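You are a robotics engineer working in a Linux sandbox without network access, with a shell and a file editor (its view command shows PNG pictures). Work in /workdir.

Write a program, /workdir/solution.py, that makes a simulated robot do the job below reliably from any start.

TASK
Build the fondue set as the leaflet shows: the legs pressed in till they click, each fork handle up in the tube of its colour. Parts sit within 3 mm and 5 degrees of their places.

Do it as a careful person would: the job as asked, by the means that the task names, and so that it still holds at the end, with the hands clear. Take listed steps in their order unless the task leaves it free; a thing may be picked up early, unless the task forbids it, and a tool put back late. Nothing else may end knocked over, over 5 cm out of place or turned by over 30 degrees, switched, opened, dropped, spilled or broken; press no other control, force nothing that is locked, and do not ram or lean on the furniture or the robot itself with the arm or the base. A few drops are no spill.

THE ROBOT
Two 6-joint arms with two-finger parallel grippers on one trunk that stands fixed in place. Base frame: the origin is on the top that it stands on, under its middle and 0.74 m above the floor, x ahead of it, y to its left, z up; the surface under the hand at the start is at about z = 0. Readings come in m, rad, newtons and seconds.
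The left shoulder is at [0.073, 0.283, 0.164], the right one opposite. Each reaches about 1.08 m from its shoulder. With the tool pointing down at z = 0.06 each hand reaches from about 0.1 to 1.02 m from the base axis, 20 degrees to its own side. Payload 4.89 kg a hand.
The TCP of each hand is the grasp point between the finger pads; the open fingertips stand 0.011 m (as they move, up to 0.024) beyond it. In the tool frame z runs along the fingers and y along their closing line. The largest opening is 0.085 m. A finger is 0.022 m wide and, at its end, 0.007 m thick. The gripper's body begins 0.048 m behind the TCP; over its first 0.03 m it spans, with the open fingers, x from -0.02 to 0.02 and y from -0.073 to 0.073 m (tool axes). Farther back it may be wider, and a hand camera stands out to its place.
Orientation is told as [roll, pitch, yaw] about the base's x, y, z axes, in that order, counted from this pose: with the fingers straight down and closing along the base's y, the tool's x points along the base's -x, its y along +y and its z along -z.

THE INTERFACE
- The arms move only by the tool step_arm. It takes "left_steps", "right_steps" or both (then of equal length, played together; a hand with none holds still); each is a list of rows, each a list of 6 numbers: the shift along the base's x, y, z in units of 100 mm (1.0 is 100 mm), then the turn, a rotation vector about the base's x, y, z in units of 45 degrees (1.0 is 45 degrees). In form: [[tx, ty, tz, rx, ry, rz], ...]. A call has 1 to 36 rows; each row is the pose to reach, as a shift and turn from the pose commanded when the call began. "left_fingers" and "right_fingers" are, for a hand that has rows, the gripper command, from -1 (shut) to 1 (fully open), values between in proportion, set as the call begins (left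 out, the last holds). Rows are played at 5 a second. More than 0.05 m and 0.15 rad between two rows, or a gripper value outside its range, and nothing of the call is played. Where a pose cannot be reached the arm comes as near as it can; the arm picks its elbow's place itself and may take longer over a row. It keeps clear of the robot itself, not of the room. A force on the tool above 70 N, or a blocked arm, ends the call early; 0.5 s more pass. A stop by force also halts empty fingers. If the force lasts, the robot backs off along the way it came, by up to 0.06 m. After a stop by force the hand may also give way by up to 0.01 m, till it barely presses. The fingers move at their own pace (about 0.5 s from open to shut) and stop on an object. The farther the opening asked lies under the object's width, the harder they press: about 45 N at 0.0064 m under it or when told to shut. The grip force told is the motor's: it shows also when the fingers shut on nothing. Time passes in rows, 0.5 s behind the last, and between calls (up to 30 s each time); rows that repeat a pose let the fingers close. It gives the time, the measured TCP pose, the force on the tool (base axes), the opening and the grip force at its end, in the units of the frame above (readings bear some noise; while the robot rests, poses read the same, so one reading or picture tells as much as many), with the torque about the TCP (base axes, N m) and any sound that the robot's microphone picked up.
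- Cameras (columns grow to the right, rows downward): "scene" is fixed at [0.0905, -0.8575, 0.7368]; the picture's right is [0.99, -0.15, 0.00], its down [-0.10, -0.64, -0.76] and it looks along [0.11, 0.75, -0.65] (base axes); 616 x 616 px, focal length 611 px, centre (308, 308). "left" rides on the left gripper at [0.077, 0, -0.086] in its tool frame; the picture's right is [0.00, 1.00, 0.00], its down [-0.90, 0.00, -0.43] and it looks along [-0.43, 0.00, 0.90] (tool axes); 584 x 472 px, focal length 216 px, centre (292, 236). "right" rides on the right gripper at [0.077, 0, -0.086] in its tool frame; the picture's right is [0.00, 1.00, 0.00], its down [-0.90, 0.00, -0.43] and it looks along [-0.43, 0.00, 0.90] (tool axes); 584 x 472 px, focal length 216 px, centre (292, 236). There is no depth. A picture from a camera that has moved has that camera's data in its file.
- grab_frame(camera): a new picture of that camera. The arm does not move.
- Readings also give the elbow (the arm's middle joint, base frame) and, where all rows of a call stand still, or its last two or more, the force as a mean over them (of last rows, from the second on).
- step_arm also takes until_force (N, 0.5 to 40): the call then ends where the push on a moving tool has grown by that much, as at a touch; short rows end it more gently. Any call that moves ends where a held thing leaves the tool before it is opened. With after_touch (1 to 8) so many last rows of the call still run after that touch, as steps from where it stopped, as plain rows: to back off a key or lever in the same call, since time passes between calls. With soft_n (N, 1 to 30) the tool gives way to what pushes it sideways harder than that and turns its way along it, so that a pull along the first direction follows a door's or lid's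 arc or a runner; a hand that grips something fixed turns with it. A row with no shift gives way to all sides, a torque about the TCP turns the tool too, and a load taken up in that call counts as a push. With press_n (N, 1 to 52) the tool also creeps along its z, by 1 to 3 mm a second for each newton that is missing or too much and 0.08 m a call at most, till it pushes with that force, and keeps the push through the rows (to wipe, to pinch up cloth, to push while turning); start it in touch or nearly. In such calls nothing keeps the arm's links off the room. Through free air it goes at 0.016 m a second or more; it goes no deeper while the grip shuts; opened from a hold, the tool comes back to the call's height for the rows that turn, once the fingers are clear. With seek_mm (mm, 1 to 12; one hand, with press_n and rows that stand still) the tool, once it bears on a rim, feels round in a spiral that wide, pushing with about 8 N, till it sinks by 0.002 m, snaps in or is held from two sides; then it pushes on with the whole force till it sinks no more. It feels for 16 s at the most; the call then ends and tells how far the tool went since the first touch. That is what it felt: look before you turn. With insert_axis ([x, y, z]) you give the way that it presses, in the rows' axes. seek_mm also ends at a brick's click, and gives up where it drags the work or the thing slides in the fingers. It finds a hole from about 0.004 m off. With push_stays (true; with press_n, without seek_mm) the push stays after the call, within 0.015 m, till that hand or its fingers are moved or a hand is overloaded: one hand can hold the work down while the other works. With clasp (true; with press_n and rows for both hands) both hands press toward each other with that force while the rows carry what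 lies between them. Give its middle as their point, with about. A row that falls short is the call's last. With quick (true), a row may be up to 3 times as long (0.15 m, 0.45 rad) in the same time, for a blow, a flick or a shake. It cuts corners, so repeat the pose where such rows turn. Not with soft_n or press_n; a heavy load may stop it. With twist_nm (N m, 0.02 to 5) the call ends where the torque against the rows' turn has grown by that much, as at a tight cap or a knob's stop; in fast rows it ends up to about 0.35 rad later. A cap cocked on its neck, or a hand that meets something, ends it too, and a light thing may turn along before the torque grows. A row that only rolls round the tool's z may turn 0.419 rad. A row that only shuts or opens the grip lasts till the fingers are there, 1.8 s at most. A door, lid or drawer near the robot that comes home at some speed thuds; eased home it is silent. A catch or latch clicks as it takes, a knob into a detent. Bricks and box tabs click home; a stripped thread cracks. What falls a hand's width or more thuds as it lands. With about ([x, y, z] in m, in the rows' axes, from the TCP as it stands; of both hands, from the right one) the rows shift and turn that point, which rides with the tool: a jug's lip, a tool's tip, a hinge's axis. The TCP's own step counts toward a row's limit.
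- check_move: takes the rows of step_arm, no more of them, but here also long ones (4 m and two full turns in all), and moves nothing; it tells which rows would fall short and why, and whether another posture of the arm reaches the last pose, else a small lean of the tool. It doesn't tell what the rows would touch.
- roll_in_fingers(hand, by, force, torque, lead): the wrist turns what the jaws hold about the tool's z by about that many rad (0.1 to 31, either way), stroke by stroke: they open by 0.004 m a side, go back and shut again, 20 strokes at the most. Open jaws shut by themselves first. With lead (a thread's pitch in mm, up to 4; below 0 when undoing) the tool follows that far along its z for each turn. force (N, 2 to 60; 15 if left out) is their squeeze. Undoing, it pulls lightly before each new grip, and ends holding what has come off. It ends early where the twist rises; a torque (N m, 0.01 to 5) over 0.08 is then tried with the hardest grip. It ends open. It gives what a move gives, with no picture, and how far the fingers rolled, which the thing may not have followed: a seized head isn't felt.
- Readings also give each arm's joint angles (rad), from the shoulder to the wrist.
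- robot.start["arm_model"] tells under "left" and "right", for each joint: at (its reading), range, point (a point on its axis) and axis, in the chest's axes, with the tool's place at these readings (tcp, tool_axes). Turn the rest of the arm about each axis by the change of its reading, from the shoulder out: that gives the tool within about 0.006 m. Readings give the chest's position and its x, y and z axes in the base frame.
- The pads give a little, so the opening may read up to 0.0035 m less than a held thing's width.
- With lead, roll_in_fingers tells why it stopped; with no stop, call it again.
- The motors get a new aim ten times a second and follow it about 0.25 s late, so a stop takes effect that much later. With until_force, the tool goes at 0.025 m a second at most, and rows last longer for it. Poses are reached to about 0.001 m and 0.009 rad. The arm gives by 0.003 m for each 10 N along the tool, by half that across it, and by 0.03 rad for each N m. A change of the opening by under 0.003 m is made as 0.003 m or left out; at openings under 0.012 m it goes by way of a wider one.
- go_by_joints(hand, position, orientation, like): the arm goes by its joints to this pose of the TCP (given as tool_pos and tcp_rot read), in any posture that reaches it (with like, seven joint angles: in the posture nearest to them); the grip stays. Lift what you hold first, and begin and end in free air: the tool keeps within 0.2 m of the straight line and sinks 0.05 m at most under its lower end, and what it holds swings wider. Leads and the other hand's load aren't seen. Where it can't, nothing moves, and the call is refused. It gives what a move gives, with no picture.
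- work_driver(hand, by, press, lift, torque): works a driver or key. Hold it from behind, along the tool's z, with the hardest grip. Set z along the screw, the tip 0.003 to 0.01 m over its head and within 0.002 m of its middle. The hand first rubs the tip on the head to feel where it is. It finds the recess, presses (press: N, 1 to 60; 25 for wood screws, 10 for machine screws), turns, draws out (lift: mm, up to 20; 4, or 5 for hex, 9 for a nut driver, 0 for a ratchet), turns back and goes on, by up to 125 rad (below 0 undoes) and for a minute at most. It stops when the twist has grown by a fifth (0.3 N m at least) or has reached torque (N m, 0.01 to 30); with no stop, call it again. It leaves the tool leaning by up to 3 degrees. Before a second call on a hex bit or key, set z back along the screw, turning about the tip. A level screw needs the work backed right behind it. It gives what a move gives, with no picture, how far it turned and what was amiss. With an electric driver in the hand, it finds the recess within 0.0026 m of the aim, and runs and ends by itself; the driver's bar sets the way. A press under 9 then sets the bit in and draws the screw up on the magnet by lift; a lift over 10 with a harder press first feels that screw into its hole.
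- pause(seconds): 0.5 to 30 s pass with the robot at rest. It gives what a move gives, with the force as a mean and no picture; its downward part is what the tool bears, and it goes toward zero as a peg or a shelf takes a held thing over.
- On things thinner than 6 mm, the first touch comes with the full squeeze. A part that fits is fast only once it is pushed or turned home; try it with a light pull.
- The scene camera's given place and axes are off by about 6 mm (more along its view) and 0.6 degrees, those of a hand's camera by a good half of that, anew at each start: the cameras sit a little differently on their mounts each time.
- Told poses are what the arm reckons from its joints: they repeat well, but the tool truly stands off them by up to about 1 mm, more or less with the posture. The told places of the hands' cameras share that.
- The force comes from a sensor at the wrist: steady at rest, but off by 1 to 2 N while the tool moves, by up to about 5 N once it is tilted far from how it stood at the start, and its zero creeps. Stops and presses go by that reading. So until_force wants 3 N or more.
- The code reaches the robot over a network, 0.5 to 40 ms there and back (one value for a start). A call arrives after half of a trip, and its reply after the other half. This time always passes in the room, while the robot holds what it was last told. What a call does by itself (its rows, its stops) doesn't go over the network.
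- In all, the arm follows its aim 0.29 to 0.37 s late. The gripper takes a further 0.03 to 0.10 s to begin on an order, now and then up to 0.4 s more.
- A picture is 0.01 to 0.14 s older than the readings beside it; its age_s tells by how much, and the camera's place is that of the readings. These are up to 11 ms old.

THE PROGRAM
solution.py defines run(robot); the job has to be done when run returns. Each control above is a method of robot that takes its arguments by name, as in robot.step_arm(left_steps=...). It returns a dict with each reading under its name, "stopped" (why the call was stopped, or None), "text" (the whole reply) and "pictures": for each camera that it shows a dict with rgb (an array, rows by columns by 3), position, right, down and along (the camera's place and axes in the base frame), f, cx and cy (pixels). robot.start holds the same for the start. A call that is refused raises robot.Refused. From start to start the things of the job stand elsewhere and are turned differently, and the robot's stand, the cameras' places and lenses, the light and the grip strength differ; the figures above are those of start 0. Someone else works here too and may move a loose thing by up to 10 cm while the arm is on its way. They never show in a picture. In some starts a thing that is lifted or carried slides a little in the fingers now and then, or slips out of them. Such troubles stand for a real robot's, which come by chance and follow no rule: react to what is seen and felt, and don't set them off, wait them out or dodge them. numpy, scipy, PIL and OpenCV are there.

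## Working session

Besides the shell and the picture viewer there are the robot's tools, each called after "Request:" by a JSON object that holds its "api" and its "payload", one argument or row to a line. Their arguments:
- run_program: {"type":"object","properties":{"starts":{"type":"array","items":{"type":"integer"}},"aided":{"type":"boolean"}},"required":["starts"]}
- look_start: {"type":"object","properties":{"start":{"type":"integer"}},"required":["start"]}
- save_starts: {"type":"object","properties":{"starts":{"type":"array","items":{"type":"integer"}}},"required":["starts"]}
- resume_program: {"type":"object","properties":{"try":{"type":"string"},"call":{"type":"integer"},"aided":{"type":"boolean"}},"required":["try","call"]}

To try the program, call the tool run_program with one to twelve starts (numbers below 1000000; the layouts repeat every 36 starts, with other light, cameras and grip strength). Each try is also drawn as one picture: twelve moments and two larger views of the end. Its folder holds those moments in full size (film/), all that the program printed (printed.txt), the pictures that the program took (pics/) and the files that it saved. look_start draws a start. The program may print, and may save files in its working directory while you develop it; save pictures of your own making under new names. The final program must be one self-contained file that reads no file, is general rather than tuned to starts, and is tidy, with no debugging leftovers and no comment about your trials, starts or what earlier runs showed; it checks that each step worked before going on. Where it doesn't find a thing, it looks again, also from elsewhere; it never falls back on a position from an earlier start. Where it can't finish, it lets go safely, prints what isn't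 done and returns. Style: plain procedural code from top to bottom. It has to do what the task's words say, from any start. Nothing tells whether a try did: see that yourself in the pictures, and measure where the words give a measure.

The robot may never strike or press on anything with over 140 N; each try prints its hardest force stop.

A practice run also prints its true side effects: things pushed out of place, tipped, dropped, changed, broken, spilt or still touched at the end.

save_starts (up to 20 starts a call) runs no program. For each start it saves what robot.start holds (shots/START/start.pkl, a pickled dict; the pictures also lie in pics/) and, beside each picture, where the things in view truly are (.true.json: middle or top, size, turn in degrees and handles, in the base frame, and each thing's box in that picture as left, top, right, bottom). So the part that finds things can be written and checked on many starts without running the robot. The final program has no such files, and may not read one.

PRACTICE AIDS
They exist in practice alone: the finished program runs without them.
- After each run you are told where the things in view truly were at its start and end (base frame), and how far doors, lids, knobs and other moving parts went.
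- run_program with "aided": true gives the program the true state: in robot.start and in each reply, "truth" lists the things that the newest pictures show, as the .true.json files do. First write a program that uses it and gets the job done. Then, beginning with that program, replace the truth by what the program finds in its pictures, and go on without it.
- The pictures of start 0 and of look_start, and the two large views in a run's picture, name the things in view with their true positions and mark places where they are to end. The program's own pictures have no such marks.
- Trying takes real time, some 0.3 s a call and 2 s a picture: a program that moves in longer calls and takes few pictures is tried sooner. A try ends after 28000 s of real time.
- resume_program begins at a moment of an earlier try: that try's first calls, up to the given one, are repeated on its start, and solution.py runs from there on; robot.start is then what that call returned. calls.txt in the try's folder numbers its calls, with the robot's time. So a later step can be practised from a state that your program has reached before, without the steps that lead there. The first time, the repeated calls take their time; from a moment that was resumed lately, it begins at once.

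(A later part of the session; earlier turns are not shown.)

```bash
cd /workdir; cat dev/src/30_plan.py dev/src/40_move.py dev/src/60_grasp.py
```

```text
# ---------------------------------------------------------------- clearance and routes

def table_blocks(without=()):
    blocks = [block for name, pose in state["where"].items() if name not in without for block in blocks_of(name, pose)]
    return np.array(blocks + [[0, 0, 0, 2, 2, 0, 0]])


def posture_now(hand):
    return postures_of(hand, state["aim"][hand])[0]


def body_of(hand, posture):
    return np.concatenate(arm_balls(skeleton(hand, posture), FULL_GAP), 1)[0]


def clearance(hand, postures, gap, load=None, touching=(), other=None):
    """The room left round the arm in each posture: for the arm as a whole, and for the hand among the things.

    load is (name, its pose in the tool frame). touching names the things that hand and load may touch.
    other is the other arm's posture; without it only that arm's base counts.
    """
    arm = skeleton(hand, np.nan_to_num(postures))
    near, middle, far = arm_balls(arm, gap)
    carried = (load[0],) if load else ()
    among_things = block_gaps(far, table_blocks(carried + tuple(touching)))
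    if load:
        load_balls = balls_at(arm["poses"] @ load[1], balls_of(kind_of(load[0])))
        far = np.concatenate([far, load_balls], 1)
        if not touching:
            among_things = np.minimum(among_things, block_gaps(load_balls, table_blocks(carried)))
    others = body_of(OTHER[hand], posture_now(OTHER[hand]) if other is None else other)
    whole = np.concatenate([near, middle, far], 1)
    room = np.min([block_gaps(np.concatenate([near[:, 5:], middle], 1), table_blocks(carried)) - 0.002,
                   ball_gaps(far, near) - 0.008, ball_gaps(far[:, 13:], middle) - 0.008,
                   ball_gaps(whole, TRUNK) - 0.008, ball_gaps(whole, others[:5] if other is None else others) - 0.02], 0)
    return np.where(arm["allowed"] & np.isfinite(postures).all(-1).reshape(-1), room, -1.0), among_things


def between(corners):
    """Postures along straight pieces through these postures, finely spaced."""
    pieces = []
    for a, b in zip(corners, corners[1:]):
        change = abs(b - a)
        way = np.linalg.norm([change[0] * (max(a[1], b[1]) + 0.15), change[1], change[2]]) + 0.25 * change[3:5].sum()
        pieces.append(np.linspace(a, b, int(max(way / 0.021, change[[0, 3, 4, 5]].sum() / 0.13)) + 2)[1:])
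    return np.concatenate([[corners[0]]] + pieces)


def find_route(hand, start, goal, gap, load=None, other=None):
    """Postures from start to goal, as low as the things on the table allow; None if there is no way."""
    (low, high), top = free_swing(hand), max(start[2], goal[2])
    if not low <= goal[0] <= high:
        return None
    for height in top + np.array([0.0, 0.04, 0.09, 0.15, 0.22, 0.3]):
        for limits in ((0.0, 1.0), (0.3, 0.72), (0.3, 0.4)):
            aloft = np.array([start, goal])
            aloft[:, 1], aloft[:, 2] = np.clip(aloft[:, 1], *limits), height
            route = between([start, *aloft, goal])
            room, among_things = clearance(hand, route, gap, load, other=other)
            if room[1:].min() >= min(0, max(room[0], -0.03)) - 1e-4 and among_things.min() >= min(0.02, *among_things[[0, -1]]) - 0.001:
                return route
    return None


def free_swing(hand):
    """The range that the first joint can turn through before the shoulder meets something."""
    now = posture_now(hand)[0]
    swings = np.arange(-2.84, 2.85, 0.02)
    postures = np.array([[swing, 0.4, 0.4, 0, np.pi / 2, 0] for swing in swings])
    shoulder = arm_balls(skeleton(hand, postures), FULL_GAP)[0][:, 5:10]
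    blocked = swings[(block_gaps(shoulder, table_blocks(state["held"])) < 0.002) & (abs(swings - now) > 0.02)]
    return max([-2.85, *blocked[blocked < now]]), min([2.85, *blocked[blocked > now]])


def waiting_postures(hand):
    """Raised postures in which an arm can wait, the handiest first."""
    now, (low, high) = posture_now(hand), free_swing(hand)
    swings = np.unique(np.clip(np.radians(np.arange(-150, 151, 15)), low + 0.06, high - 0.06))
    postures = np.array([[swing, reach, height, 0, np.pi / 2, np.clip(now[5], -1.5, 1.5)]
                         for swing in swings for reach, height in ((0.36, 0.36), (0.22, 0.5), (0.2, 0.64))])
    return postures[np.argsort(abs(postures[:, 0] + 0.5) + 0.3 * abs(postures[:, 0] - now[0]) + 3 * postures[:, 2])]


def plan_trip(hand, stops):
    """Plans a visit to each stop in turn; a stop is (poses, finger gap, load), reached at its first pose.

    Gives the route on which the other arm makes room (None if it needn't) and the route to the first stop.
    """
    other, start = OTHER[hand], posture_now(hand)
    routes, swept = [], []
    for poses, gap, load in stops:
        work = postures_of(hand, poses)
        route = find_route(hand, routes[-1][-1] if routes else start, work[0], gap, load) if np.isfinite(work).all() else None
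        if route is None:
            return None
        routes.append(route)
        arm = skeleton(hand, np.concatenate([route[2::2], work]))
        balls = arm_balls(arm, gap) + ([balls_at(arm["poses"] @ load[1], balls_of(kind_of(load[0])))] if load else [])
        swept.append(np.concatenate(balls, 1).reshape(-1, 4))
    swept, route = np.concatenate(swept), routes[0]

    def room_beside(posture):
        return ball_gaps(body_of(other, posture)[5:], swept)

    if room_beside(posture_now(other)) > 0.06:
        return None, route
    waiting = waiting_postures(other)
    waiting = waiting[clearance(other, waiting, FULL_GAP)[0] > 0]
    rooms = np.minimum([room_beside(posture) for posture in waiting], 0.08)
    for k in np.argsort(-rooms, kind="stable")[:6]:
        if rooms[k] > max(0.02, room_beside(posture_now(other)) + 0.005):
            aside = find_route(other, posture_now(other), waiting[k], FULL_GAP, other=start)
            if aside is not None:
                return aside, route
    return (None, route) if room_beside(posture_now(other)) > 0.02 else None


# ---------------------------------------------------------------- moving

def tool_pose(hand):
    reading = state["reading"]
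    pose = shift(*reading[hand + "_tool_pos"])
    pose[:3, :3] = Rotation.from_euler("xyz", reading[hand + "_tcp_rot"]).as_matrix()
    return pose @ DOWNWARD


def gap_of(hand):
    return state["reading"][hand + "_finger_gap"]


def force_on(hand):
    return np.array(state["reading"][hand + "_contact_force"])


def rows_for(hand, poses):
    start = state["aim"][hand]
    return [[float(v) for v in (*(pose[:3, 3] - start[:3, 3]) * 10, *turn_between(start, pose) / (np.pi / 4))]
            for pose in poses]


def blend(a, b, share):
    pose = shift(*(a[:3, 3] + share * (b[:3, 3] - a[:3, 3])))
    pose[:3, :3] = Rotation.from_rotvec(share * turn_between(a, b)).as_matrix() @ a[:3, :3]
    return pose


def play(hand, poses, gap=None, **options):
    """One step_arm call through these poses; tells whether the hand got to the last one."""
    options[hand + "_steps"] = rows_for(hand, poses)
    if gap is not None:
        options[hand + "_fingers"] = float(np.clip(2 * gap / FULL_GAP - 1, -1, 1))
    reply = state["reading"] = state["robot"].step_arm(**options)
    measured = tool_pose(hand)
    arrived = (not reply["stopped"] and np.linalg.norm(measured[:3, 3] - poses[-1][:3, 3]) < 0.004
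               and np.linalg.norm(turn_between(measured, poses[-1])) < 0.05)
    state["aim"][hand] = blend(poses[-1], measured, 0.4) if arrived and "press_n" not in options else measured
    return arrived


def straight(hand, goal, step=0.03, rest=0, **options):
    """Moves the tool along a straight line, by at most step in each row."""
    start = state["aim"][hand]
    count = max(np.linalg.norm(goal[:3, 3] - start[:3, 3]) / step, np.linalg.norm(turn_between(start, goal)) / 0.1, 1)
    count = min(int(np.ceil(count)), 36 - rest)
    return play(hand, [blend(start, goal, k / count) for k in range(1, count + 1)] + [goal] * rest, **options)


def follow(hand, route, gap=None):
    """Moves the arm along a route of postures and lets it come to rest."""
    poses = list(skeleton(hand, route)["poses"])
    rows, last = [], state["aim"][hand]
    for pose, following in zip(poses, poses[1:]):
        if np.linalg.norm(following[:3, 3] - last[:3, 3]) > 0.044 or np.linalg.norm(turn_between(last, following)) > 0.135:
            rows.append(pose)
            last = pose
    rows += [poses[-1]] * 2
    calls = -(-len(rows) // 21)
    return all(play(hand, [rows[k] for k in chunk], gap) for chunk in np.array_split(np.arange(len(rows)), calls))


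def take_trip(hand, trip, gap=None):
    if trip is None or (trip[0] is not None and not follow(OTHER[hand], trip[0])):
        return False
    return follow(hand, trip[1], gap)


def travel(hand, poses, gap=None, load=None):
    """Takes the hand to the first of these poses, after the other arm has made room for all of them."""
    return take_trip(hand, plan_trip(hand, [(poses, gap_of(hand) if load else FULL_GAP, load)]), gap)


def set_fingers(hand, gap):
    play(hand, [state["aim"][hand]] * 4, gap)


# ---------------------------------------------------------------- choosing a grasp

# For each kind: the width between the pads, the opening on the way in, the height of the fingertips over the
# part's underside, the level distance of the grasp from its axis, and the lifts at pick-up and over its place.
GRIP = {"cup": (0.056, 0.070, 0.0115, 0.0, 0.08, 0.075), "tin": (0.047, 0.064, 0.023, 0.0, 0.08, 0.07),
        "crown": (0.056, 0.070, 0.003, 0.0, 0.08, 0.06), "leg": (0.014, 0.034, 0.058, 0.0, 0.07, 0.06),
        "ring": (0.024, 0.042, 0.0015, 0.064, 0.10, 0.04), "pot": (0.005, 0.030, 0.040, 0.0648, 0.09, 0.04),
        "fork": (0.013, 0.034, 0.150, 0.0, 0.07, 0.075)}
TILTS = np.radians([0, 12, -12, 24, -24, 36, -36])


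def tool_on(kind, yaw, tilt):
    """The tool's pose in the frame of an upright part that it grips, heading this way and tilted about its closing line."""
    width, _, tips, offset = GRIP[kind][:4]
    height = tips + fingertip_reach(width) * np.cos(tilt)
    if kind not in ("leg", "fork", "pot"):
        height += 0.011 * abs(np.sin(tilt))
    return turn("z", yaw) @ shift(0, offset, height) @ turn("y", tilt) @ DOWNWARD


def grasps_on(kind):
    """All the grasps worth trying on an upright part, each with a cost."""
    grasps = []
    for tilt in TILTS:
        if abs(tilt) > 0.45 and kind in ("crown", "ring") or abs(tilt) > 0.3 and kind == "ring":
            continue
        for yaw in np.radians(np.arange(0, 360, 15)):
            if kind == "pot" and abs(np.cos(yaw)) < 0.45:
                continue
            grasp = tool_on(kind, yaw, tilt)
            if kind in ("ring", "pot"):
                grasps.append((shift(*(-2 * grasp[:2, 3] * 1.0)) @ grasp, 6 * abs(tilt)))
            grasps.append((grasp, 6 * abs(tilt)))
    return grasps


def same_looking(kind):
    """The turns about its axis that leave a part as it was."""
    count = {"ring": 3, "pot": 2}.get(kind, 24)
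    return [turn("z", 2 * np.pi * k / count) for k in range(count)]


def pose_costs(hand, poses, lift, gap, load, touching):
    """How awkward it is to come down to each of these tool poses; infinite where it can't be done."""
    low, high = free_swing(hand)
    cost = np.zeros(len(poses))
    for height in (0.0, lift):
        postures = postures_of(hand, raised(poses, height))
        room, among_things = clearance(hand, postures, gap, load, touching)
        cost += 40 * np.maximum(0.025 - room, 0) + 60 * np.maximum(0.012 - among_things, 0)
        cost += 0.1 * np.nan_to_num(postures[:, 5]) ** 2 / 2 + 4 * np.maximum(np.nan_to_num(postures[:, 1]) - 0.65, 0)
        cost[(room < 0) | (among_things < 0) | ~((postures[:, 0] > low) & (postures[:, 0] < high))] = np.inf
    return cost


def best_release(hand, name, in_tool, target, touching):
    """The tool poses that put a held part at the target, as (cost, pose), the best first."""
    kind = kind_of(name)
    poses = np.array([target @ alike @ inverse(in_tool) for alike in same_looking(kind)])
    costs = pose_costs(hand, poses, GRIP[kind][5], GRIP[kind][1], (name, in_tool), touching)
    return [(costs[k], poses[k]) for k in np.argsort(costs) if np.isfinite(costs[k])]


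def choose_grasp(name, target, touching, hands=HANDS):
    """The hand, the grasp (in the part's frame) and the trip with which the part can be taken to the target."""
    kind, where = kind_of(name), state["where"][name]
    width, opening, _, _, lift, over = GRIP[kind]
    grasps = grasps_on(kind)
    shortlist = []
    for hand in hands:
        costs = pose_costs(hand, np.array([where @ grasp for grasp, _ in grasps]), lift, opening, None, (name,))
        costs += [extra for _, extra in grasps]
        options, releases = [], {}
        for k in np.argsort(costs)[:np.isfinite(costs).sum()]:
            if len(options) > 8 and costs[k] > min(option[0] for option in options):
                break
            grasp = grasps[k][0]
            key = k if kind in ("ring", "pot") else round(grasp[2, 0], 3)
            if key not in releases:
                releases[key] = best_release(hand, name, inverse(grasp), target, touching)
            options += [(costs[k] + cost, hand, grasp, pose) for cost, pose in releases[key][:1]]
        shortlist += sorted(options, key=lambda option: option[0])[:12:2]
    for _, hand, grasp, release in sorted(shortlist, key=lambda option: option[0]):
        pick = where @ grasp
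        trip = plan_trip(hand, [([raised(pick, lift), pick], FULL_GAP, None),
                                ([raised(release, over), release], width, (name, inverse(grasp)))])
        if trip is not None:
            return hand, grasp, trip
    return None
```

```bash
cd /workdir; cat dev/aid.py dev/e3.py dev/show.py
```

```text
def from_truth(T):
    W={}; legs=[]
    for t in T:
        n=t['name']; c=t['centre']; P=flat_pose(c[0],c[1],np.radians(t['yaw']),t['foot_top_z'][0])
        n={'basalt board':'board','burner cup':'cup','fuel tin':'tin','flame crown':'crown','stand ring':'ring','enamel caquelon':'pot'}.get(n,n.replace(' dipping',''))
        if n=='stand leg': legs.append(P)
        elif n=='leaflet': W[n]=P@turn('z',np.pi/2)@shift(-0.096)
        else: W[n]=P
    for n,P in zip(LEGS,sorted(legs,key=lambda P:P[1,3])): W[n]=P
    return W
def jobs():
    B=state['where']['board']
    return ([(n,raised(B,SEAT[n]),t) for n,t in(('cup',('cup',)),('tin',('cup',)),('crown',('tin','cup')))]
      +[(n,B@shift(*s,SEAT['leg']),(n,)) for n,s in zip(LEGS,SOCKETS)]+[('ring',raised(B,SEAT['ring']),('ring',)),('pot',raised(B,SEAT['pot']),('ring',))]
      +[(c+' fork',B@shift(*s,SEAT['fork']),(c+' fork',)) for c,s in TUBES.items()])
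import pickle
LOG=[]
OUT=open('notes.txt','w')
_print=print
def print(*a): _print(*a,file=OUT,flush=True)
def note(tag,hand):
    r=state['reading']; std=('time','left_','right_','chest','left joints','right joints')
    extra=[l for l in r['text'].split('\n') if not l.startswith(std)]
    extra=[e[:60] if e.startswith('stopped in row') and 'as much as was asked' in e else e for e in extra]
    print(f"{tag:8s}{hand[0]} t={r['time']} p={r[hand+'_tool_pos']} F={r[hand+'_contact_force']} g={r[hand+'_finger_gap']}/{r[hand+'_finger_force']}",extra or '')
def shot(hand,tag):
    r=state['robot'].grab_frame(camera=hand); p=dict(r['pictures'][hand]); f=f"v{len(LOG):03d}.png"
    cv2.imwrite(f,p.pop('rgb')[:,:,::-1])
    LOG.append(dict(file=f,tag=tag,hand=hand,pic=p,tool=tool_pose(hand),gap=gap_of(hand),truth=r['truth'],q={h:posture_now(h) for h in HANDS}))
    pickle.dump(LOG,open('log.pkl','wb'))
    return r['truth']
def run(robot):
    d=robot.start
    state.update(robot=robot,base={h:np.array(d['arm_model'][h]['point'][0])*[1,1,0] for h in HANDS},reading=d,held=(),where={})
    state['aim']={h:tool_pose(h) for h in HANDS}
    T={}
    def add(tr):
        for t in tr: T[(t['name'],tuple(t['centre']))]=t
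        state['where']=from_truth(T.values())
    add(d['truth'])
    for h in HANDS:
        q=posture_now(h); a=q.copy(); a[2]=max(q[2],.34); a[1]=min(a[1],.7); sw=max(q[0],0); b=np.array([sw,.26,.38,0,np.pi/2,sw])
        follow(h,between([q,a,b])); note('up',h)
    for h in HANDS: add(shot(h,'survey'))
    for h,p in(('left',(.46,.36)),('right',(.33,-.3)),('right',(.42,-.08))):
        print(travel(h,[shift(*p,.36)@DOWNWARD])); add(shot(h,'survey'))
    W=state['where']; print(list(W))
    for h in HANDS:
        n=0
        for yaw,z in((-100,.13),(0,.2),(100,.13)):
            P=shift(*W['board'][:2,3],z)@turn('z',np.radians(yaw+(-35 if h=='left' else 35)))@shift(.02)@DOWNWARD
            if clearance(h,postures_of(h,P),.085)[0][0]>0 and travel(h,[P]): shot(h,'calib')
    J=jobs()
    while J:
        name,target,touch=job=J.pop(0)
        k=kind_of(name); width,opening,_,_,lift,over=GRIP[k]
        if name not in W: continue
        c=choose_grasp(name,target,touch)
        if c is None: print('NO GRASP',name); continue
        h,g,trip=c; pick=W[name]@g
        print('=====',name,h,'tilt',round(np.degrees(np.arcsin(g[2,0]))))
        if not take_trip(h,trip,FULL_GAP): note('TRIP FAIL',h); continue
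        tr=shot(h,'pick '+name)
        new=[P for n,P in from_truth(tr).items() if kind_of(n)==k and (k=='leg' or n==name)]
        if new:
            P=min(new,key=lambda P:apart(P,W[name]))
            if apart(P,W[name])>.002: print('MOVED',name,P[:3,3],W[name][:3,3]); W[name]=P; pick=P@g; straight(h,raised(pick,lift))
        straight(h,raised(pick,.03),gap=opening)
        straight(h,pick,step=.005,until_force=8); note('down',h)
        tr=shot(h,'at '+name)
        new=[P for n,P in from_truth(tr).items() if kind_of(n)==k and (k=='leg' or n==name)]
        if k not in('leg','fork') and (not new or apart(new[0],W[name])>.002):
            straight(h,raised(pick,.2),rest=1,gap=FULL_GAP); P=from_truth(shot(h,'moved '+name))[name]; print('MOVED LATE',name,W[name][:3,3],P[:3,3]); W[name]=P; J.insert(0,job); continue
        set_fingers(h,0); note('shut',h)
        in_tool=inverse(tool_pose(h))@W[name]; state['held']=(name,)
        straight(h,raised(pick,lift),step=.015,rest=2); note('lift',h)
        def inhand(tr):
            P=tool_pose(h)@in_tool; c=apply(P,[0,0,SIZE[k][1]/2])
            t=min(tr,key=lambda t:np.linalg.norm(t['centre']-c)); d=(t['centre']-c)@tool_pose(h)[:3,:3]*1000
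            print('   inhand',t['name'],d.round(1),'tilt',t['tilt'],'SLID' if abs(d).max()>1.6 or t['tilt']>1 else '')
        inhand(shot(h,'lifted '+name))
        rel=best_release(h,name,in_tool,target,touch)
        if not rel: print('NO RELEASE'); return
        rel=rel[0][1]
        if not travel(h,[raised(rel,over),rel],load=(name,in_tool)): note('CARRY FAIL',h)
        note('over',h); inhand(shot(h,'over '+name))
        if gap_of(h)<0.002: set_fingers(h,FULL_GAP); print([t for t in shot(h,'lost') if k in t['name']]); state['held']=(); continue
        entry={'cup':.012,'tin':.024,'crown':.016,'leg':.024,'ring':.014,'pot':.016,'fork':.060}[k]
        straight(h,raised(rel,entry),rest=1); note('entry',h)
        straight(h,raised(rel,-.012),step=.002,until_force=5); note('touch',h)
        print('   bottom',(tool_pose(h)@in_tool)[:3,3].round(4),'target',target[:3,3].round(4))
        if k=='leg':
            if name=='second leg' and abs(g[2,0])<.05:
                set_fingers(h,.022); straight(h,raised(state['aim'][h],0.0885-0.058+.003)); set_fingers(h,0); note('pin',h); shot(h,'pin')
                straight(h,raised(state['aim'][h],-.008),step=.002,until_force=6); note('pin2',h)
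            for f in(15,22,29,36,43,50):
                play(h,[state['aim'][h]]*3,press_n=f,insert_axis=[0,0,-1]); note(f'press{f}',h)
                if 'snap' in state['reading']['text']: break
        set_fingers(h,opening); note('open',h)
        state['held']=(); W[name]=target
        straight(h,raised(state['aim'][h],.07),rest=2)
        tr=shot(h,'after '+name)
        print('   truth',[(t['name'],t['centre'],t['foot_top_z'],t['yaw'],t['tilt']) for t in tr if k in t['name'] or k=='pot' and 'caq' in t['name'] or 'board' in t['name']])
    for h in HANDS: straight(h,raised(state['aim'][h],.08))
import sys,pickle,cv2,numpy as np,glob
run=glob.glob(f'/workdir/runs/{int(sys.argv[1]):03d}_*')[0]; L=pickle.load(open(run+'/log.pkl','rb'))
if len(sys.argv)==2: print([f"{i}:{e['tag']}" for i,e in enumerate(L)]); sys.exit()
T=[]
for a in sys.argv[2:]:
    for i,e in enumerate(L):
        if a==str(i) or not a.isdigit() and a in e['tag']:
            im=cv2.imread(run+'/'+e['file'])[:400]; cv2.putText(im,f"{i} {e['tag']}",(4,16),0,.55,(255,0,255),2); T.append(im)
while len(T)%3 and len(T)>3: T.append(T[0]*0)
cv2.imwrite('/tmp/f.jpg',np.vstack([np.hstack(T[i:i+3]) for i in range(0,len(T),3)]))
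```

```bash
cd /workdir; grep -n -E "SLID|MOVED|FAIL|NO |lost" runs/006_*/notes.txt | cut -c1-260; echo; for s in 0 1 2 4 9 13; do echo "== $s"; awk '/===== second leg/,/===== third leg/' runs/006_start$s/notes.txt | cut -c1-200 | grep -v truth; done
```

```text
runs/006_start0/notes.txt:13:   inhand burner cup [-1.8  0.4  1.3] tilt 0 SLID
runs/006_start0/notes.txt:93:   inhand stand ring [-1.6 -0.8 -0. ] tilt 0 SLID
runs/006_start0/notes.txt:103:   inhand enamel caquelon [-0.3  2.4  1. ] tilt 3 SLID
runs/006_start0/notes.txt:105:   inhand enamel caquelon [-0.2  2.2  0.6] tilt 2 SLID
runs/006_start0/notes.txt:129:   inhand green dipping fork [ 0.4  1.7 -0.4] tilt 0 SLID
runs/006_start1/notes.txt:93:   inhand stand ring [ 0.4 -1.6  0. ] tilt 0 SLID
runs/006_start1/notes.txt:95:   inhand stand ring [ 0.4 -2.6 -0.6] tilt 0 SLID
runs/006_start1/notes.txt:105:   inhand enamel caquelon [-0.9  1.1  1.8] tilt 1 SLID
runs/006_start1/notes.txt:107:   inhand enamel caquelon [-1.7  1.4  2.2] tilt 1 SLID
runs/006_start1/notes.txt:114:MOVED red fork [0.319 0.263 0.008] [0.31  0.264 0.008]
runs/006_start1/notes.txt:118:   inhand red dipping fork [-11.9  -0.4  -1.2] tilt 10 SLID
runs/006_start1/notes.txt:120:   inhand red dipping fork [-13.3  -1.4  -0.8] tilt 12 SLID
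runs/006_start1/notes.txt:127:MOVED green fork [ 0.198 -0.13   0.03 ] [0.149 0.292 0.008]
runs/006_start1/notes.txt:131:   inhand enamel caquelon [ 71.9 -77.2  42.3] tilt 0 SLID
runs/006_start1/notes.txt:133:   inhand enamel caquelon [110.5  70.8  24.6] tilt 0 SLID
runs/006_start1/notes.txt:136:MOVED blue fork [ 0.362 -0.215 -0.001] [0.204 0.283 0.008]
runs/006_start1/notes.txt:140:   inhand blue dipping fork [-0.7 -0.9 73.2] tilt 97 SLID
runs/006_start1/notes.txt:141:CARRY FAILl t=375.7 p=[0.3318, -0.1046, 0.2427] F=[-0.3, 0.4, -0.3] g=0.0/28.9 ['left hand out of reach, approached as far as the arm can: row 1 (row 1: joint 6 at its end (1 is at the shoulder); short by 0.013 m and 0.07 rad)']
runs/006_start1/notes.txt:143:   inhand blue dipping fork [-0.7 -0.9 73.2] tilt 97 SLID
runs/006_start1/notes.txt:145:NO GRASP yellow fork
runs/006_start13/notes.txt:102:   inhand enamel caquelon [0.2 1.6 0.9] tilt 3 SLID
runs/006_start13/notes.txt:104:   inhand enamel caquelon [-0.8  1.6  0.7] tilt 2 SLID
runs/006_start2/notes.txt:32:TRIP FAILl t=107.8 p=[0.2602, 0.2855, 0.6406] F=[0.1, -0.2, -0.5] g=0.0703/0.0 ["right hand out of reach, approached as far as the arm can: row 1 (row 1: the arm would meet the robot's body; short by 0.005 m and 0.017 rad)"]
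runs/006_start2/notes.txt:83:   inhand stand ring [-0.5  1.7  0.2] tilt 0 SLID
runs/006_start2/notes.txt:93:   inhand enamel caquelon [ 0.3 -0.1  0.8] tilt 3 SLID
runs/006_start2/notes.txt:95:   inhand enamel caquelon [ 0.6 -1.5  1.9] tilt 2 SLID
runs/006_start2/notes.txt:137:NO GRASP yellow fork
runs/006_start4/notes.txt:13:   inhand burner cup [0.2 0.9 3.1] tilt 1 SLID
runs/006_start4/notes.txt:23:   inhand fuel tin [-0.4 -0.6 49.3] tilt 0 SLID
runs/006_start4/notes.txt:25:   inhand basalt board [ 0.3  0.1 70.1] tilt 0 SLID
runs/006_start4/notes.txt:91:   inhand stand ring [0.4 1.9 0.1] tilt 0 SLID
runs/006_start4/notes.txt:93:   inhand stand ring [-0.1  2.4  0.5] tilt 0 SLID
runs/006_start4/notes.txt:103:   inhand enamel caquelon [-0.9  1.1  1.1] tilt 3 SLID
runs/006_start4/notes.txt:105:   inhand enamel caquelon [-0.3  1.7  0.4] tilt 2 SLID
runs/006_start9/notes.txt:105:   inhand enamel caquelon [ 1.1 -1.1  0.5] tilt 3 SLID
runs/006_start9/notes.txt:107:   inhand enamel caquelon [ 0.9 -1.6  1.6] tilt 2 SLID

== 0
===== second leg left tilt 0
down    l t=177.0 p=[0.2071, 0.2384, 0.0902] F=[-0.5, -0.4, 0.6] g=0.0344/0.1 
shut    l t=178.7 p=[0.2071, 0.2384, 0.0902] F=[-0.7, 0.5, 0.3] g=0.0141/44.9 
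lift    l t=180.8 p=[0.2068, 0.2374, 0.1604] F=[0.3, 0.1, 0.0] g=0.0141/44.2 
   inhand stand leg [-0.2  0.3  0.2] tilt 0 
over    l t=183.3 p=[0.3261, 0.0336, 0.1577] F=[-0.1, 0.2, 0.3] g=0.0141/44.4 
   inhand stand leg [-0.   1.2 -0.5] tilt 0 
entry   l t=184.7 p=[0.3263, 0.0333, 0.1222] F=[-0.3, -0.5, 0.3] g=0.0141/45.1 
touch   l t=186.6 p=[0.3258, 0.0331, 0.1142] F=[1.1, -0.4, 0.2] g=0.0141/44.9 ['stopped in row 7 (left hand): the force on the tool changed ']
   bottom [0.3261 0.0325 0.032 ] target [0.326  0.0332 0.016 ]
pin     l t=191.0 p=[0.3258, 0.0333, 0.1479] F=[-0.2, 0.5, 0.6] g=0.0/32.4 
pin2    l t=192.7 p=[0.3259, 0.0331, 0.1398] F=[-0.1, 0.0, 0.9] g=0.0/31.9 
press15 l t=194.0 p=[0.3264, 0.0332, 0.1367] F=[-1.5, -0.2, 12.8] g=0.0/35.1 ['heard: snap']
open    l t=196.1 p=[0.3262, 0.0332, 0.1369] F=[0.4, -0.2, 0.5] g=0.0339/0.0 
===== third leg right tilt 0
== 1
===== second leg left tilt 0
down    l t=186.4 p=[0.1987, 0.129, 0.0901] F=[0.1, 0.0, -0.3] g=0.034/0.1 
shut    l t=188.5 p=[0.1995, 0.1291, 0.0902] F=[-0.8, 0.2, -0.4] g=0.014/41.2 
lift    l t=190.6 p=[0.1994, 0.1294, 0.1598] F=[0.6, 0.1, -0.2] g=0.014/40.6 
   inhand stand leg [0.4 0.5 0.6] tilt 0 
over    l t=202.5 p=[0.1607, -0.2475, 0.1583] F=[-0.3, 0.1, -0.6] g=0.014/41.1 
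   inhand stand leg [ 0.3 -0.1  0.1] tilt 0 
entry   l t=203.8 p=[0.1605, -0.248, 0.1223] F=[-0.1, -0.2, 0.3] g=0.014/40.6 
touch   l t=207.2 p=[0.1603, -0.2473, 0.0994] F=[0.4, 0.3, 0.9] g=0.014/41.0 ['stopped in row 14 (left hand): the force on the tool changed']
   bottom [ 0.1596 -0.2474  0.0172] target [ 0.1599 -0.2474  0.016 ]
pin     l t=211.6 p=[0.1606, -0.2476, 0.1369] F=[0.1, 1.0, 8.5] g=0.0/30.9 ['heard: snap']
pin2    l t=212.9 p=[0.1607, -0.2477, 0.1371] F=[0.3, 0.3, 1.9] g=0.0/30.8 ['stopped in row 4 (left hand): the force on the tool changed ']
press15 l t=214.2 p=[0.1607, -0.2477, 0.1367] F=[-0.8, 4.0, 15.3] g=0.0/31.0 
press22 l t=215.4 p=[0.1607, -0.2478, 0.1367] F=[-1.3, 6.0, 22.1] g=0.0/30.8 
press29 l t=216.7 p=[0.1607, -0.2478, 0.1366] F=[-1.9, 7.6, 28.7] g=0.0/31.1 
press36 l t=218.0 p=[0.1607, -0.2479, 0.1365] F=[-2.6, 9.6, 37.2] g=0.0/30.8 
press43 l t=219.2 p=[0.1607, -0.2477, 0.1365] F=[-3.1, 8.3, 43.2] g=0.0/30.7 
press50 l t=220.5 p=[0.1607, -0.2478, 0.1365] F=[-3.4, 9.7, 49.5] g=0.0/31.1 
open    l t=223.0 p=[0.1607, -0.2475, 0.1371] F=[0.2, -0.2, -0.4] g=0.034/0.0 
===== third leg right tilt 0
== 2
===== second leg left tilt 24
down    l t=141.3 p=[0.2269, 0.4502, 0.0887] F=[-0.8, -0.7, -0.4] g=0.0339/0.1 
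shut    l t=143.0 p=[0.2269, 0.4502, 0.0886] F=[-0.8, -1.3, -0.2] g=0.014/43.0 
lift    l t=145.0 p=[0.2271, 0.4502, 0.1581] F=[-0.8, -1.0, -0.9] g=0.014/42.8 
   inhand stand leg [0.  1.  0.6] tilt 0 
over    l t=147.3 p=[0.338, 0.2337, 0.1566] F=[-0.7, -0.6, -1.4] g=0.014/42.9 
   inhand stand leg [0.2 0.5 0.1] tilt 0 
entry   l t=148.6 p=[0.3377, 0.2336, 0.1205] F=[-0.6, -1.0, -0.5] g=0.014/42.5 
touch   l t=151.8 p=[0.3381, 0.2337, 0.0979] F=[-1.6, -1.4, 0.8] g=0.014/42.7 ['stopped in row 13 (left hand): the force on the tool changed']
   bottom [0.338  0.2334 0.0173] target [0.3381 0.2339 0.016 ]
press15 l t=153.0 p=[0.3383, 0.2339, 0.0977] F=[-3.1, -2.6, 13.0] g=0.014/42.9 
press22 l t=154.2 p=[0.338, 0.2333, 0.097] F=[-6.9, -0.1, 22.3] g=0.014/43.1 ['heard: snap']
open    l t=156.2 p=[0.3379, 0.2333, 0.097] F=[-1.1, -0.7, 0.0] g=0.0344/0.0 
===== third leg left tilt 12
== 4
===== second leg right tilt 0
down    r t=172.2 p=[0.1655, 0.2046, 0.0903] F=[0.2, 0.0, 0.2] g=0.0337/0.0 
shut    r t=173.9 p=[0.1655, 0.2046, 0.0905] F=[0.0, -0.2, 0.7] g=0.0139/34.1 
lift    r t=176.0 p=[0.1654, 0.2042, 0.1605] F=[0.1, 0.3, -1.0] g=0.0139/33.9 
   inhand stand leg [-0.4  0.1 -0. ] tilt 0 
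over    r t=178.4 p=[0.3146, 0.124, 0.1583] F=[0.2, -0.4, 0.0] g=0.0139/33.9 
   inhand stand leg [-0.3  0.2 -0.2] tilt 0 
entry   r t=179.7 p=[0.3143, 0.1235, 0.1222] F=[0.3, 0.3, 0.0] g=0.0139/33.1 
touch   r t=183.0 p=[0.3142, 0.1239, 0.0998] F=[-0.4, 0.4, 0.9] g=0.0139/33.7 ['stopped in row 14 (right hand): the force on the tool change']
   bottom [0.314  0.1233 0.0173] target [0.314  0.1233 0.016 ]
pin     r t=187.4 p=[0.3147, 0.1247, 0.1381] F=[-0.2, -0.4, 10.3] g=0.0/23.0 
pin2    r t=188.8 p=[0.3146, 0.1245, 0.1375] F=[-0.2, -0.2, 0.2] g=0.0/27.7 ['heard: snap', 'stopped in row 4 (right hand): the force on the tool changed']
press15 r t=190.1 p=[0.3145, 0.1243, 0.137] F=[-1.1, -0.8, 15.4] g=0.0/23.9 
press22 r t=191.4 p=[0.3146, 0.1243, 0.1367] F=[-2.0, -2.7, 22.0] g=0.0/23.9 
press29 r t=192.7 p=[0.3146, 0.1243, 0.1367] F=[-2.8, -4.2, 29.2] g=0.0/23.7 
press36 r t=194.0 p=[0.3146, 0.1243, 0.1366] F=[-3.7, -5.6, 35.9] g=0.0/24.0 
press43 r t=195.3 p=[0.3146, 0.1244, 0.1366] F=[-5.3, -7.1, 42.9] g=0.0/23.2 
press50 r t=196.6 p=[0.3147, 0.1245, 0.1365] F=[-6.1, -8.6, 49.7] g=0.0/23.3 
open    r t=199.1 p=[0.3145, 0.1243, 0.1372] F=[0.0, 0.1, -0.2] g=0.034/0.1 
===== third leg right tilt 0
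== 9
===== second leg right tilt 0
down    r t=167.7 p=[0.1911, 0.1303, 0.0907] F=[-0.3, 0.1, 0.3] g=0.0345/0.1 
shut    r t=169.5 p=[0.1912, 0.1303, 0.0907] F=[0.3, -0.2, 0.3] g=0.014/40.6 
lift    r t=171.6 p=[0.1912, 0.1303, 0.1603] F=[-0.1, 0.2, -0.8] g=0.014/40.6 
   inhand stand leg [-0.5  1.3  0.6] tilt 0 
over    r t=173.9 p=[0.2769, -0.0972, 0.1584] F=[-0.3, 0.4, -0.3] g=0.014/40.8 
   inhand stand leg [-0.5  0.1  0.7] tilt 0 
entry   r t=175.2 p=[0.2763, -0.0979, 0.1224] F=[0.4, -0.1, -0.1] g=0.014/40.5 
touch   r t=178.5 p=[0.2767, -0.0982, 0.0997] F=[-0.2, -0.5, 1.0] g=0.014/41.2 ['stopped in row 14 (right hand): the force on the tool change']
   bottom [ 0.2765 -0.0984  0.017 ] target [ 0.2761 -0.0977  0.016 ]
pin     r t=182.9 p=[0.277, -0.0973, 0.1374] F=[-0.2, -0.3, 9.6] g=0.0016/33.5 
pin2    r t=184.2 p=[0.2777, -0.0973, 0.1391] F=[-0.3, 0.0, 4.5] g=0.0/31.1 ['stopped in row 4 (right hand): the force on the tool changed']
press15 r t=185.5 p=[0.2778, -0.0973, 0.1387] F=[-0.1, 0.2, 14.3] g=0.0/31.0 
press22 r t=186.8 p=[0.2775, -0.0964, 0.1385] F=[0.1, 0.3, 22.2] g=0.0/30.8 
press29 r t=188.0 p=[0.2777, -0.0974, 0.1375] F=[-2.4, -4.0, 28.8] g=0.0/31.2 ['heard: snap']
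open    r t=190.6 p=[0.2775, -0.0977, 0.138] F=[0.0, 0.0, -0.3] g=0.0341/0.0 
===== third leg right tilt 0
== 13
===== second leg right tilt 0
down    r t=181.7 p=[0.2605, 0.1752, 0.0903] F=[-0.4, -0.6, 0.2] g=0.0341/0.1 
shut    r t=183.6 p=[0.2605, 0.1751, 0.0904] F=[0.2, -0.2, 0.3] g=0.0139/39.6 
lift    r t=185.6 p=[0.261, 0.1749, 0.1603] F=[0.0, -0.8, -1.5] g=0.0139/39.6 
   inhand stand leg [0.6 0.  0.9] tilt 1 
over    r t=188.3 p=[0.2887, -0.1079, 0.1584] F=[0.6, -1.2, 0.0] g=0.0139/40.2 
   inhand stand leg [-0.   0.2  0. ] tilt 0 
entry   r t=189.6 p=[0.289, -0.108, 0.1227] F=[0.9, -1.1, -0.9] g=0.0139/39.8 
touch   r t=192.9 p=[0.2892, -0.1083, 0.1001] F=[0.5, -0.9, 0.2] g=0.0139/40.1 ['stopped in row 14 (right hand): the force on the tool change']
   bottom [ 0.2895 -0.1087  0.0177] target [ 0.289  -0.1082  0.016 ]
pin     r t=197.2 p=[0.2899, -0.1077, 0.1366] F=[0.3, -0.7, 7.4] g=0.0019/32.5 
pin2    r t=198.4 p=[0.2893, -0.1079, 0.1385] F=[0.6, -0.9, 4.2] g=0.0/29.6 ['stopped in row 3 (right hand): the force on the tool changed']
press15 r t=199.6 p=[0.2896, -0.1075, 0.1381] F=[0.3, -0.6, 14.1] g=0.0/29.8 
press22 r t=200.9 p=[0.2902, -0.1066, 0.1377] F=[0.7, -0.3, 21.5] g=0.0/29.4 
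press29 r t=202.1 p=[0.2897, -0.1077, 0.137] F=[-3.5, -4.0, 28.7] g=0.0/30.2 ['heard: snap']
open    r t=204.7 p=[0.2898, -0.1077, 0.1375] F=[0.3, -0.3, -0.3] g=0.0341/0.0 
===== third leg left tilt 0
```

```bash
cd /workdir; awk '/===== red fork/,0' runs/006_start1/notes.txt | cut -c1-330 | head -60; cat dev/measure.py
```

```text
===== red fork left tilt 0
MOVED red fork [0.319 0.263 0.008] [0.31  0.264 0.008]
down    l t=317.2 p=[0.3195, 0.2625, 0.1819] F=[0.2, 0.2, -0.3] g=0.0335/0.1 
shut    l t=319.0 p=[0.3196, 0.2627, 0.1821] F=[-0.2, 0.4, 0.4] g=0.0127/40.9 
lift    l t=321.0 p=[0.3186, 0.2634, 0.2523] F=[0.4, -0.3, -3.3] g=0.0127/40.4 
   inhand red dipping fork [-11.9  -0.4  -1.2] tilt 10 SLID
over    l t=325.4 p=[0.2017, -0.2936, 0.2648] F=[0.1, 0.1, -3.6] g=0.0127/41.2 
   inhand red dipping fork [-13.3  -1.4  -0.8] tilt 12 SLID
entry   l t=326.5 p=[0.2013, -0.2948, 0.2571] F=[-0.5, -0.9, 9.0] g=0.0127/40.8 
touch   l t=327.7 p=[0.2009, -0.2941, 0.2591] F=[0.6, -0.2, 2.5] g=0.0127/40.7 ['stopped in row 3 (left hand): the force on the tool changed ']
   bottom [ 0.2014 -0.2933  0.085 ] target [ 0.2014 -0.2931  0.016 ]
open    l t=330.2 p=[0.2006, -0.294, 0.2601] F=[0.4, -0.3, -0.4] g=0.0345/0.1 
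   truth [('basalt board', [0.124, -0.192, 0.036], [0.0, 0.071], 93.0, 0), ('green dipping fork', [0.198, -0.13, 0.118], [0.03, 0.205], -176.0, 23), ('blue dipping fork', [0.203, -0.181, 0.138], [0.051, 0.225], -179.0, 24), ('yellow dipping fork', [0.204, -0.232, 0.158], [0.071, 0.246], -177.0, 24), ('red dipping fork', [0.205, 
===== green fork left tilt -12
MOVED green fork [ 0.198 -0.13   0.03 ] [0.149 0.292 0.008]
down    l t=350.3 p=[0.1978, -0.1299, 0.2038] F=[0.1, -0.6, 1.6] g=0.0345/0.1 
shut    l t=352.0 p=[0.1979, -0.13, 0.2028] F=[-0.1, 0.4, 0.4] g=0.0/30.5 
lift    l t=354.1 p=[0.198, -0.1297, 0.2734] F=[0.7, 0.5, -0.2] g=0.0/30.9 
   inhand enamel caquelon [ 71.9 -77.2  42.3] tilt 0 SLID
over    l t=358.6 p=[0.0579, -0.3007, 0.2641] F=[0.1, 0.5, -0.1] g=0.0/30.2 
   inhand enamel caquelon [110.5  70.8  24.6] tilt 0 SLID
[{'name': 'green dipping fork', 'centre': [0.366, -0.157, 0.017], 'size': [0.013, 0.013, 0.185], 'yaw': -74.0, 'tilt': 97, 'foot_top_z': [-0.002, 0.036]}, {'name': 'blue dipping fork', 'centre': [0.362, -0.215, 0.018], 'size': [0.013, 0.013, 0.185], 'yaw': 57.0, 'tilt': 97, 'foot_top_z': [-0.001, 0.036]}, {'name': 'yellow dippin
===== blue fork left tilt 0
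MOVED blue fork [ 0.362 -0.215 -0.001] [0.204 0.283 0.008]
down    l t=373.2 p=[0.3305, -0.1037, 0.2427] F=[-0.4, 0.3, -0.8] g=0.0345/0.1 ['left hand out of reach, approached as far as the arm can: row 1 (row 1: joint 6 at its end (1 is at the shoulder); short by 0.003 m and 0.017 rad)']
shut    l t=374.9 p=[0.3305, -0.1037, 0.2427] F=[-0.4, 0.4, -0.9] g=0.0/29.1 
lift    l t=375.7 p=[0.3318, -0.1046, 0.2427] F=[-0.3, 0.4, -0.3] g=0.0/28.9 ['left hand out of reach, approached as far as the arm can: row 1 (row 1: joint 6 at its end (1 is at the shoulder); short by 0.013 m and 0.07 rad)']
   inhand blue dipping fork [-0.7 -0.9 73.2] tilt 97 SLID
CARRY FAILl t=375.7 p=[0.3318, -0.1046, 0.2427] F=[-0.3, 0.4, -0.3] g=0.0/28.9 ['left hand out of reach, approached as far as the arm can: row 1 (row 1: joint 6 at its end (1 is at the shoulder); short by 0.013 m and 0.07 rad)']
over    l t=375.7 p=[0.3318, -0.1046, 0.2427] F=[-0.3, 0.4, -0.3] g=0.0/28.9 ['left hand out of reach, approached as far as the arm can: row 1 (row 1: joint 6 at its end (1 is at the shoulder); short by 0.013 m and 0.07 rad)']
   inhand blue dipping fork [-0.7 -0.9 73.2] tilt 97 SLID
[{'name': 'green dipping fork', 'centre': [0.366, -0.157, 0.017], 'size': [0.013, 0.013, 0.185], 'yaw': -74.0, 'tilt': 97, 'foot_top_z': [-0.002, 0.036]}, {'name': 'blue dipping fork', 'centre': [0.362, -0.215, 0.018], 'size': [0.013, 0.013, 0.185], 'yaw': 57.0, 'tilt': 97, 'foot_top_z': [-0.001, 0.036]}, {'name': 'yellow dippin
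NO GRASP yellow fork
import numpy as np, pickle, cv2
from scipy.spatial.transform import Rotation as Rot
from scipy.optimize import least_squares
from scipy.ndimage import map_coordinates, gaussian_filter1d
def load(f): return pickle.load(open(f,'rb'))
def cam(pic,m):
    R=np.array([pic['right'],pic['down'],pic['along']]).T
    u,s,vt=np.linalg.svd(R);R=u@vt
    return pic['position']+R@m[:3], R@Rot.from_rotvec(m[3:6]).as_matrix(), pic['f']*(1+m[6]), np.array([pic['cx'],pic['cy']])-.5+m[8:10]*100, m[7]
def proj(c,P):
    q=(P-c[0])@c[1]; n=q[:,:2]/q[:,2:]
    n=n*(1+c[4]*(n**2).sum(1,keepdims=True))
    return n*c[2]+c[3]
def circ(x,y,r,z,n=36):
    a=np.arange(n)*2*np.pi/n; N=np.c_[np.cos(a),np.sin(a),0*a]
    return np.array([x,y,z])+r*N, N, np.c_[-N[:,1],N[:,0],0*a]
def seg(a,b,nrm,n=20):
    a,b=np.array(a),np.array(b);t=np.linspace(0,1,n)[:,None]
    return a+(b-a)*t, np.tile(nrm,(n,1)).astype(float), np.tile((b-a)/np.linalg.norm(b-a),(n,1))
def place(C,x,y,a):
    R=Rot.from_euler('z',a).as_matrix()
    return [((P@R.T+[x,y,0],N@R.T,T@R.T),col) for (P,N,T),col in C]
def edges(img,c,C,w):
    out=[]
    for (P,N,T),col in C:
        p=proj(c,P); t=proj(c,P+1e-4*T)-p; t/=np.linalg.norm(t,axis=1,keepdims=True)
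        n=np.c_[-t[:,1],t[:,0]]; n*=np.sign(((proj(c,P+1e-4*N)-p)*n).sum(1))[:,None]
        s=np.arange(-w-1.5,w+1.51,.25); F=img@np.array(col)
        pr=0
        for k in(-1,0,1):
            q=p[:,None]+n[:,None]*s[None,:,None]+k*.7*t[:,None]
            pr=pr+map_coordinates(F,[q[...,1],q[...,0]],order=1)/3
        g=-gaussian_filter1d(pr,2.5,axis=1,order=1)[:,6:-6]*4; s=s[6:-6]
        i=g.argmax(1); ok=(i>0)&(i<len(s)-1)&(g.max(1)>7)&(p[:,0]>5)&(p[:,0]<578)&(p[:,1]>5)&((p[:,1]<270)|((abs(p[:,0]-292)<65)&(p[:,1]<380)))
        i=i.clip(1,len(s)-2); r=np.arange(len(i)); d=(g[r,i-1]-g[r,i+1])/(2*(g[r,i-1]-2*g[r,i]+g[r,i+1])-1e-9)
        out.append((p+n*(s[i]+.25*d.clip(-1,1))[:,None],n,ok))
    return [np.concatenate(x) for x in zip(*out)]
def fit(pics,model,G,free,m,mfree,ws=(6,4,3,2,1.5),show=None):
    G=dict(G); m=m.copy()
    def un(v):
        g=dict(G); g.update(zip(free,v)); mm=m.copy(); mm[mfree]=v[len(free):]; return g,mm
    for it,w in enumerate(ws):
        E=[edges(p['rgb'].astype(float),cam(p,m),model(G),w) for p in pics]
        v0=np.r_[[G[k] for k in free],m[mfree]]
        def res(v):
            g,mm=un(v); P=np.concatenate([c[0][0] for c in model(g)])
            return np.concatenate([((proj(cam(p,mm),P)-e[0])*e[1]).sum(1)[e[2]] for p,e in zip(pics,E)]+[(v-v0)*30])
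        r=least_squares(res,v0,loss='cauchy',f_scale=.4,x_scale=1e-3); G,m=un(r.x)
    print('n',len(r.fun),'mad',np.median(abs(r.fun)).round(3),{k:round(float(G[k])*1000,2) for k in free},'m',(m*1000).round(2))
    if show:
        T=[]
        for p in pics[:4]:
            im=cv2.resize(p['rgb'][:,:,::-1],None,fx=3,fy=3,interpolation=cv2.INTER_CUBIC)
            for q in proj(cam(p,m),np.concatenate([c[0][0] for c in model(G)])): cv2.circle(im,tuple(int(x) for x in np.round((q+.5)*3-.5)),1,(255,0,255),-1)
            T.append(im[150:1000,400:1350])
        cv2.imwrite(show,np.hstack(T[:2]))
    return G,m
Y=(.5,.5,-.5);L=(.33,.33,.33);D=(-.33,-.33,-.33)
def board(g):
    C=[(circ(0,0,g['cro'],g['cz'],60),Y),(circ(0,0,g['cri'],g['cz2'],60),(-.5,-.5,.5))]
    for a in(90,210,330):
        a=np.radians(a);C+=[(circ(g['sR']*np.cos(a),g['sR']*np.sin(a),g['sr'],g['sz']),Y),(circ(g['sR']*np.cos(a),g['sR']*np.sin(a),g['sri'],g['sz2'],16),D)]
    for (i,j),col in(((1,-1),(-.3,0,.7)),((-1,-1),(.7,-.2,-.2)),((1,1),(.5,.4,-.5)),((-1,1),(-.5,.8,0))):
        C.append((circ(i*g['tx'],j*g['ty'],g['tr'],g['tz']),col))
    return C
if __name__=='__main__':
    pics=[load(f'runs/003_start18/b{k}.pkl')['pic'] for k in (1,3,0,2,4,5,6,7,8,9,10)]
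    G=dict(x=.372,y=-.015,a=np.radians(-176),cro=.034,cri=.029,cz=.02,cz2=.018,sR=.066,sr=.012,sz=.035,sri=.008,sz2=.032,tx=.105,ty=.072,tr=.009,tz=.071)
    mod=lambda g:place(board(g),g['x'],g['y'],g['a'])
    m=np.zeros(10)
    G,m=fit(pics,mod,G,['x','y','a'],m,list(range(6)),ws=(7,5,4))
    G,m=fit(pics,mod,G,list(G),m,list(range(6)),show='/tmp/f.jpg')
    fit(pics,mod,G,list(G),m,list(range(8)),ws=(2,1.5))
    fit(pics,mod,G,list(G),m,list(range(10)),ws=(2,1.5))
    for p in pics: fit([p],mod,G,['x','y','a'],m,[],ws=(2,1.5))
    pickle.dump((G,m),open('/tmp/Gm.pkl','wb'))
```

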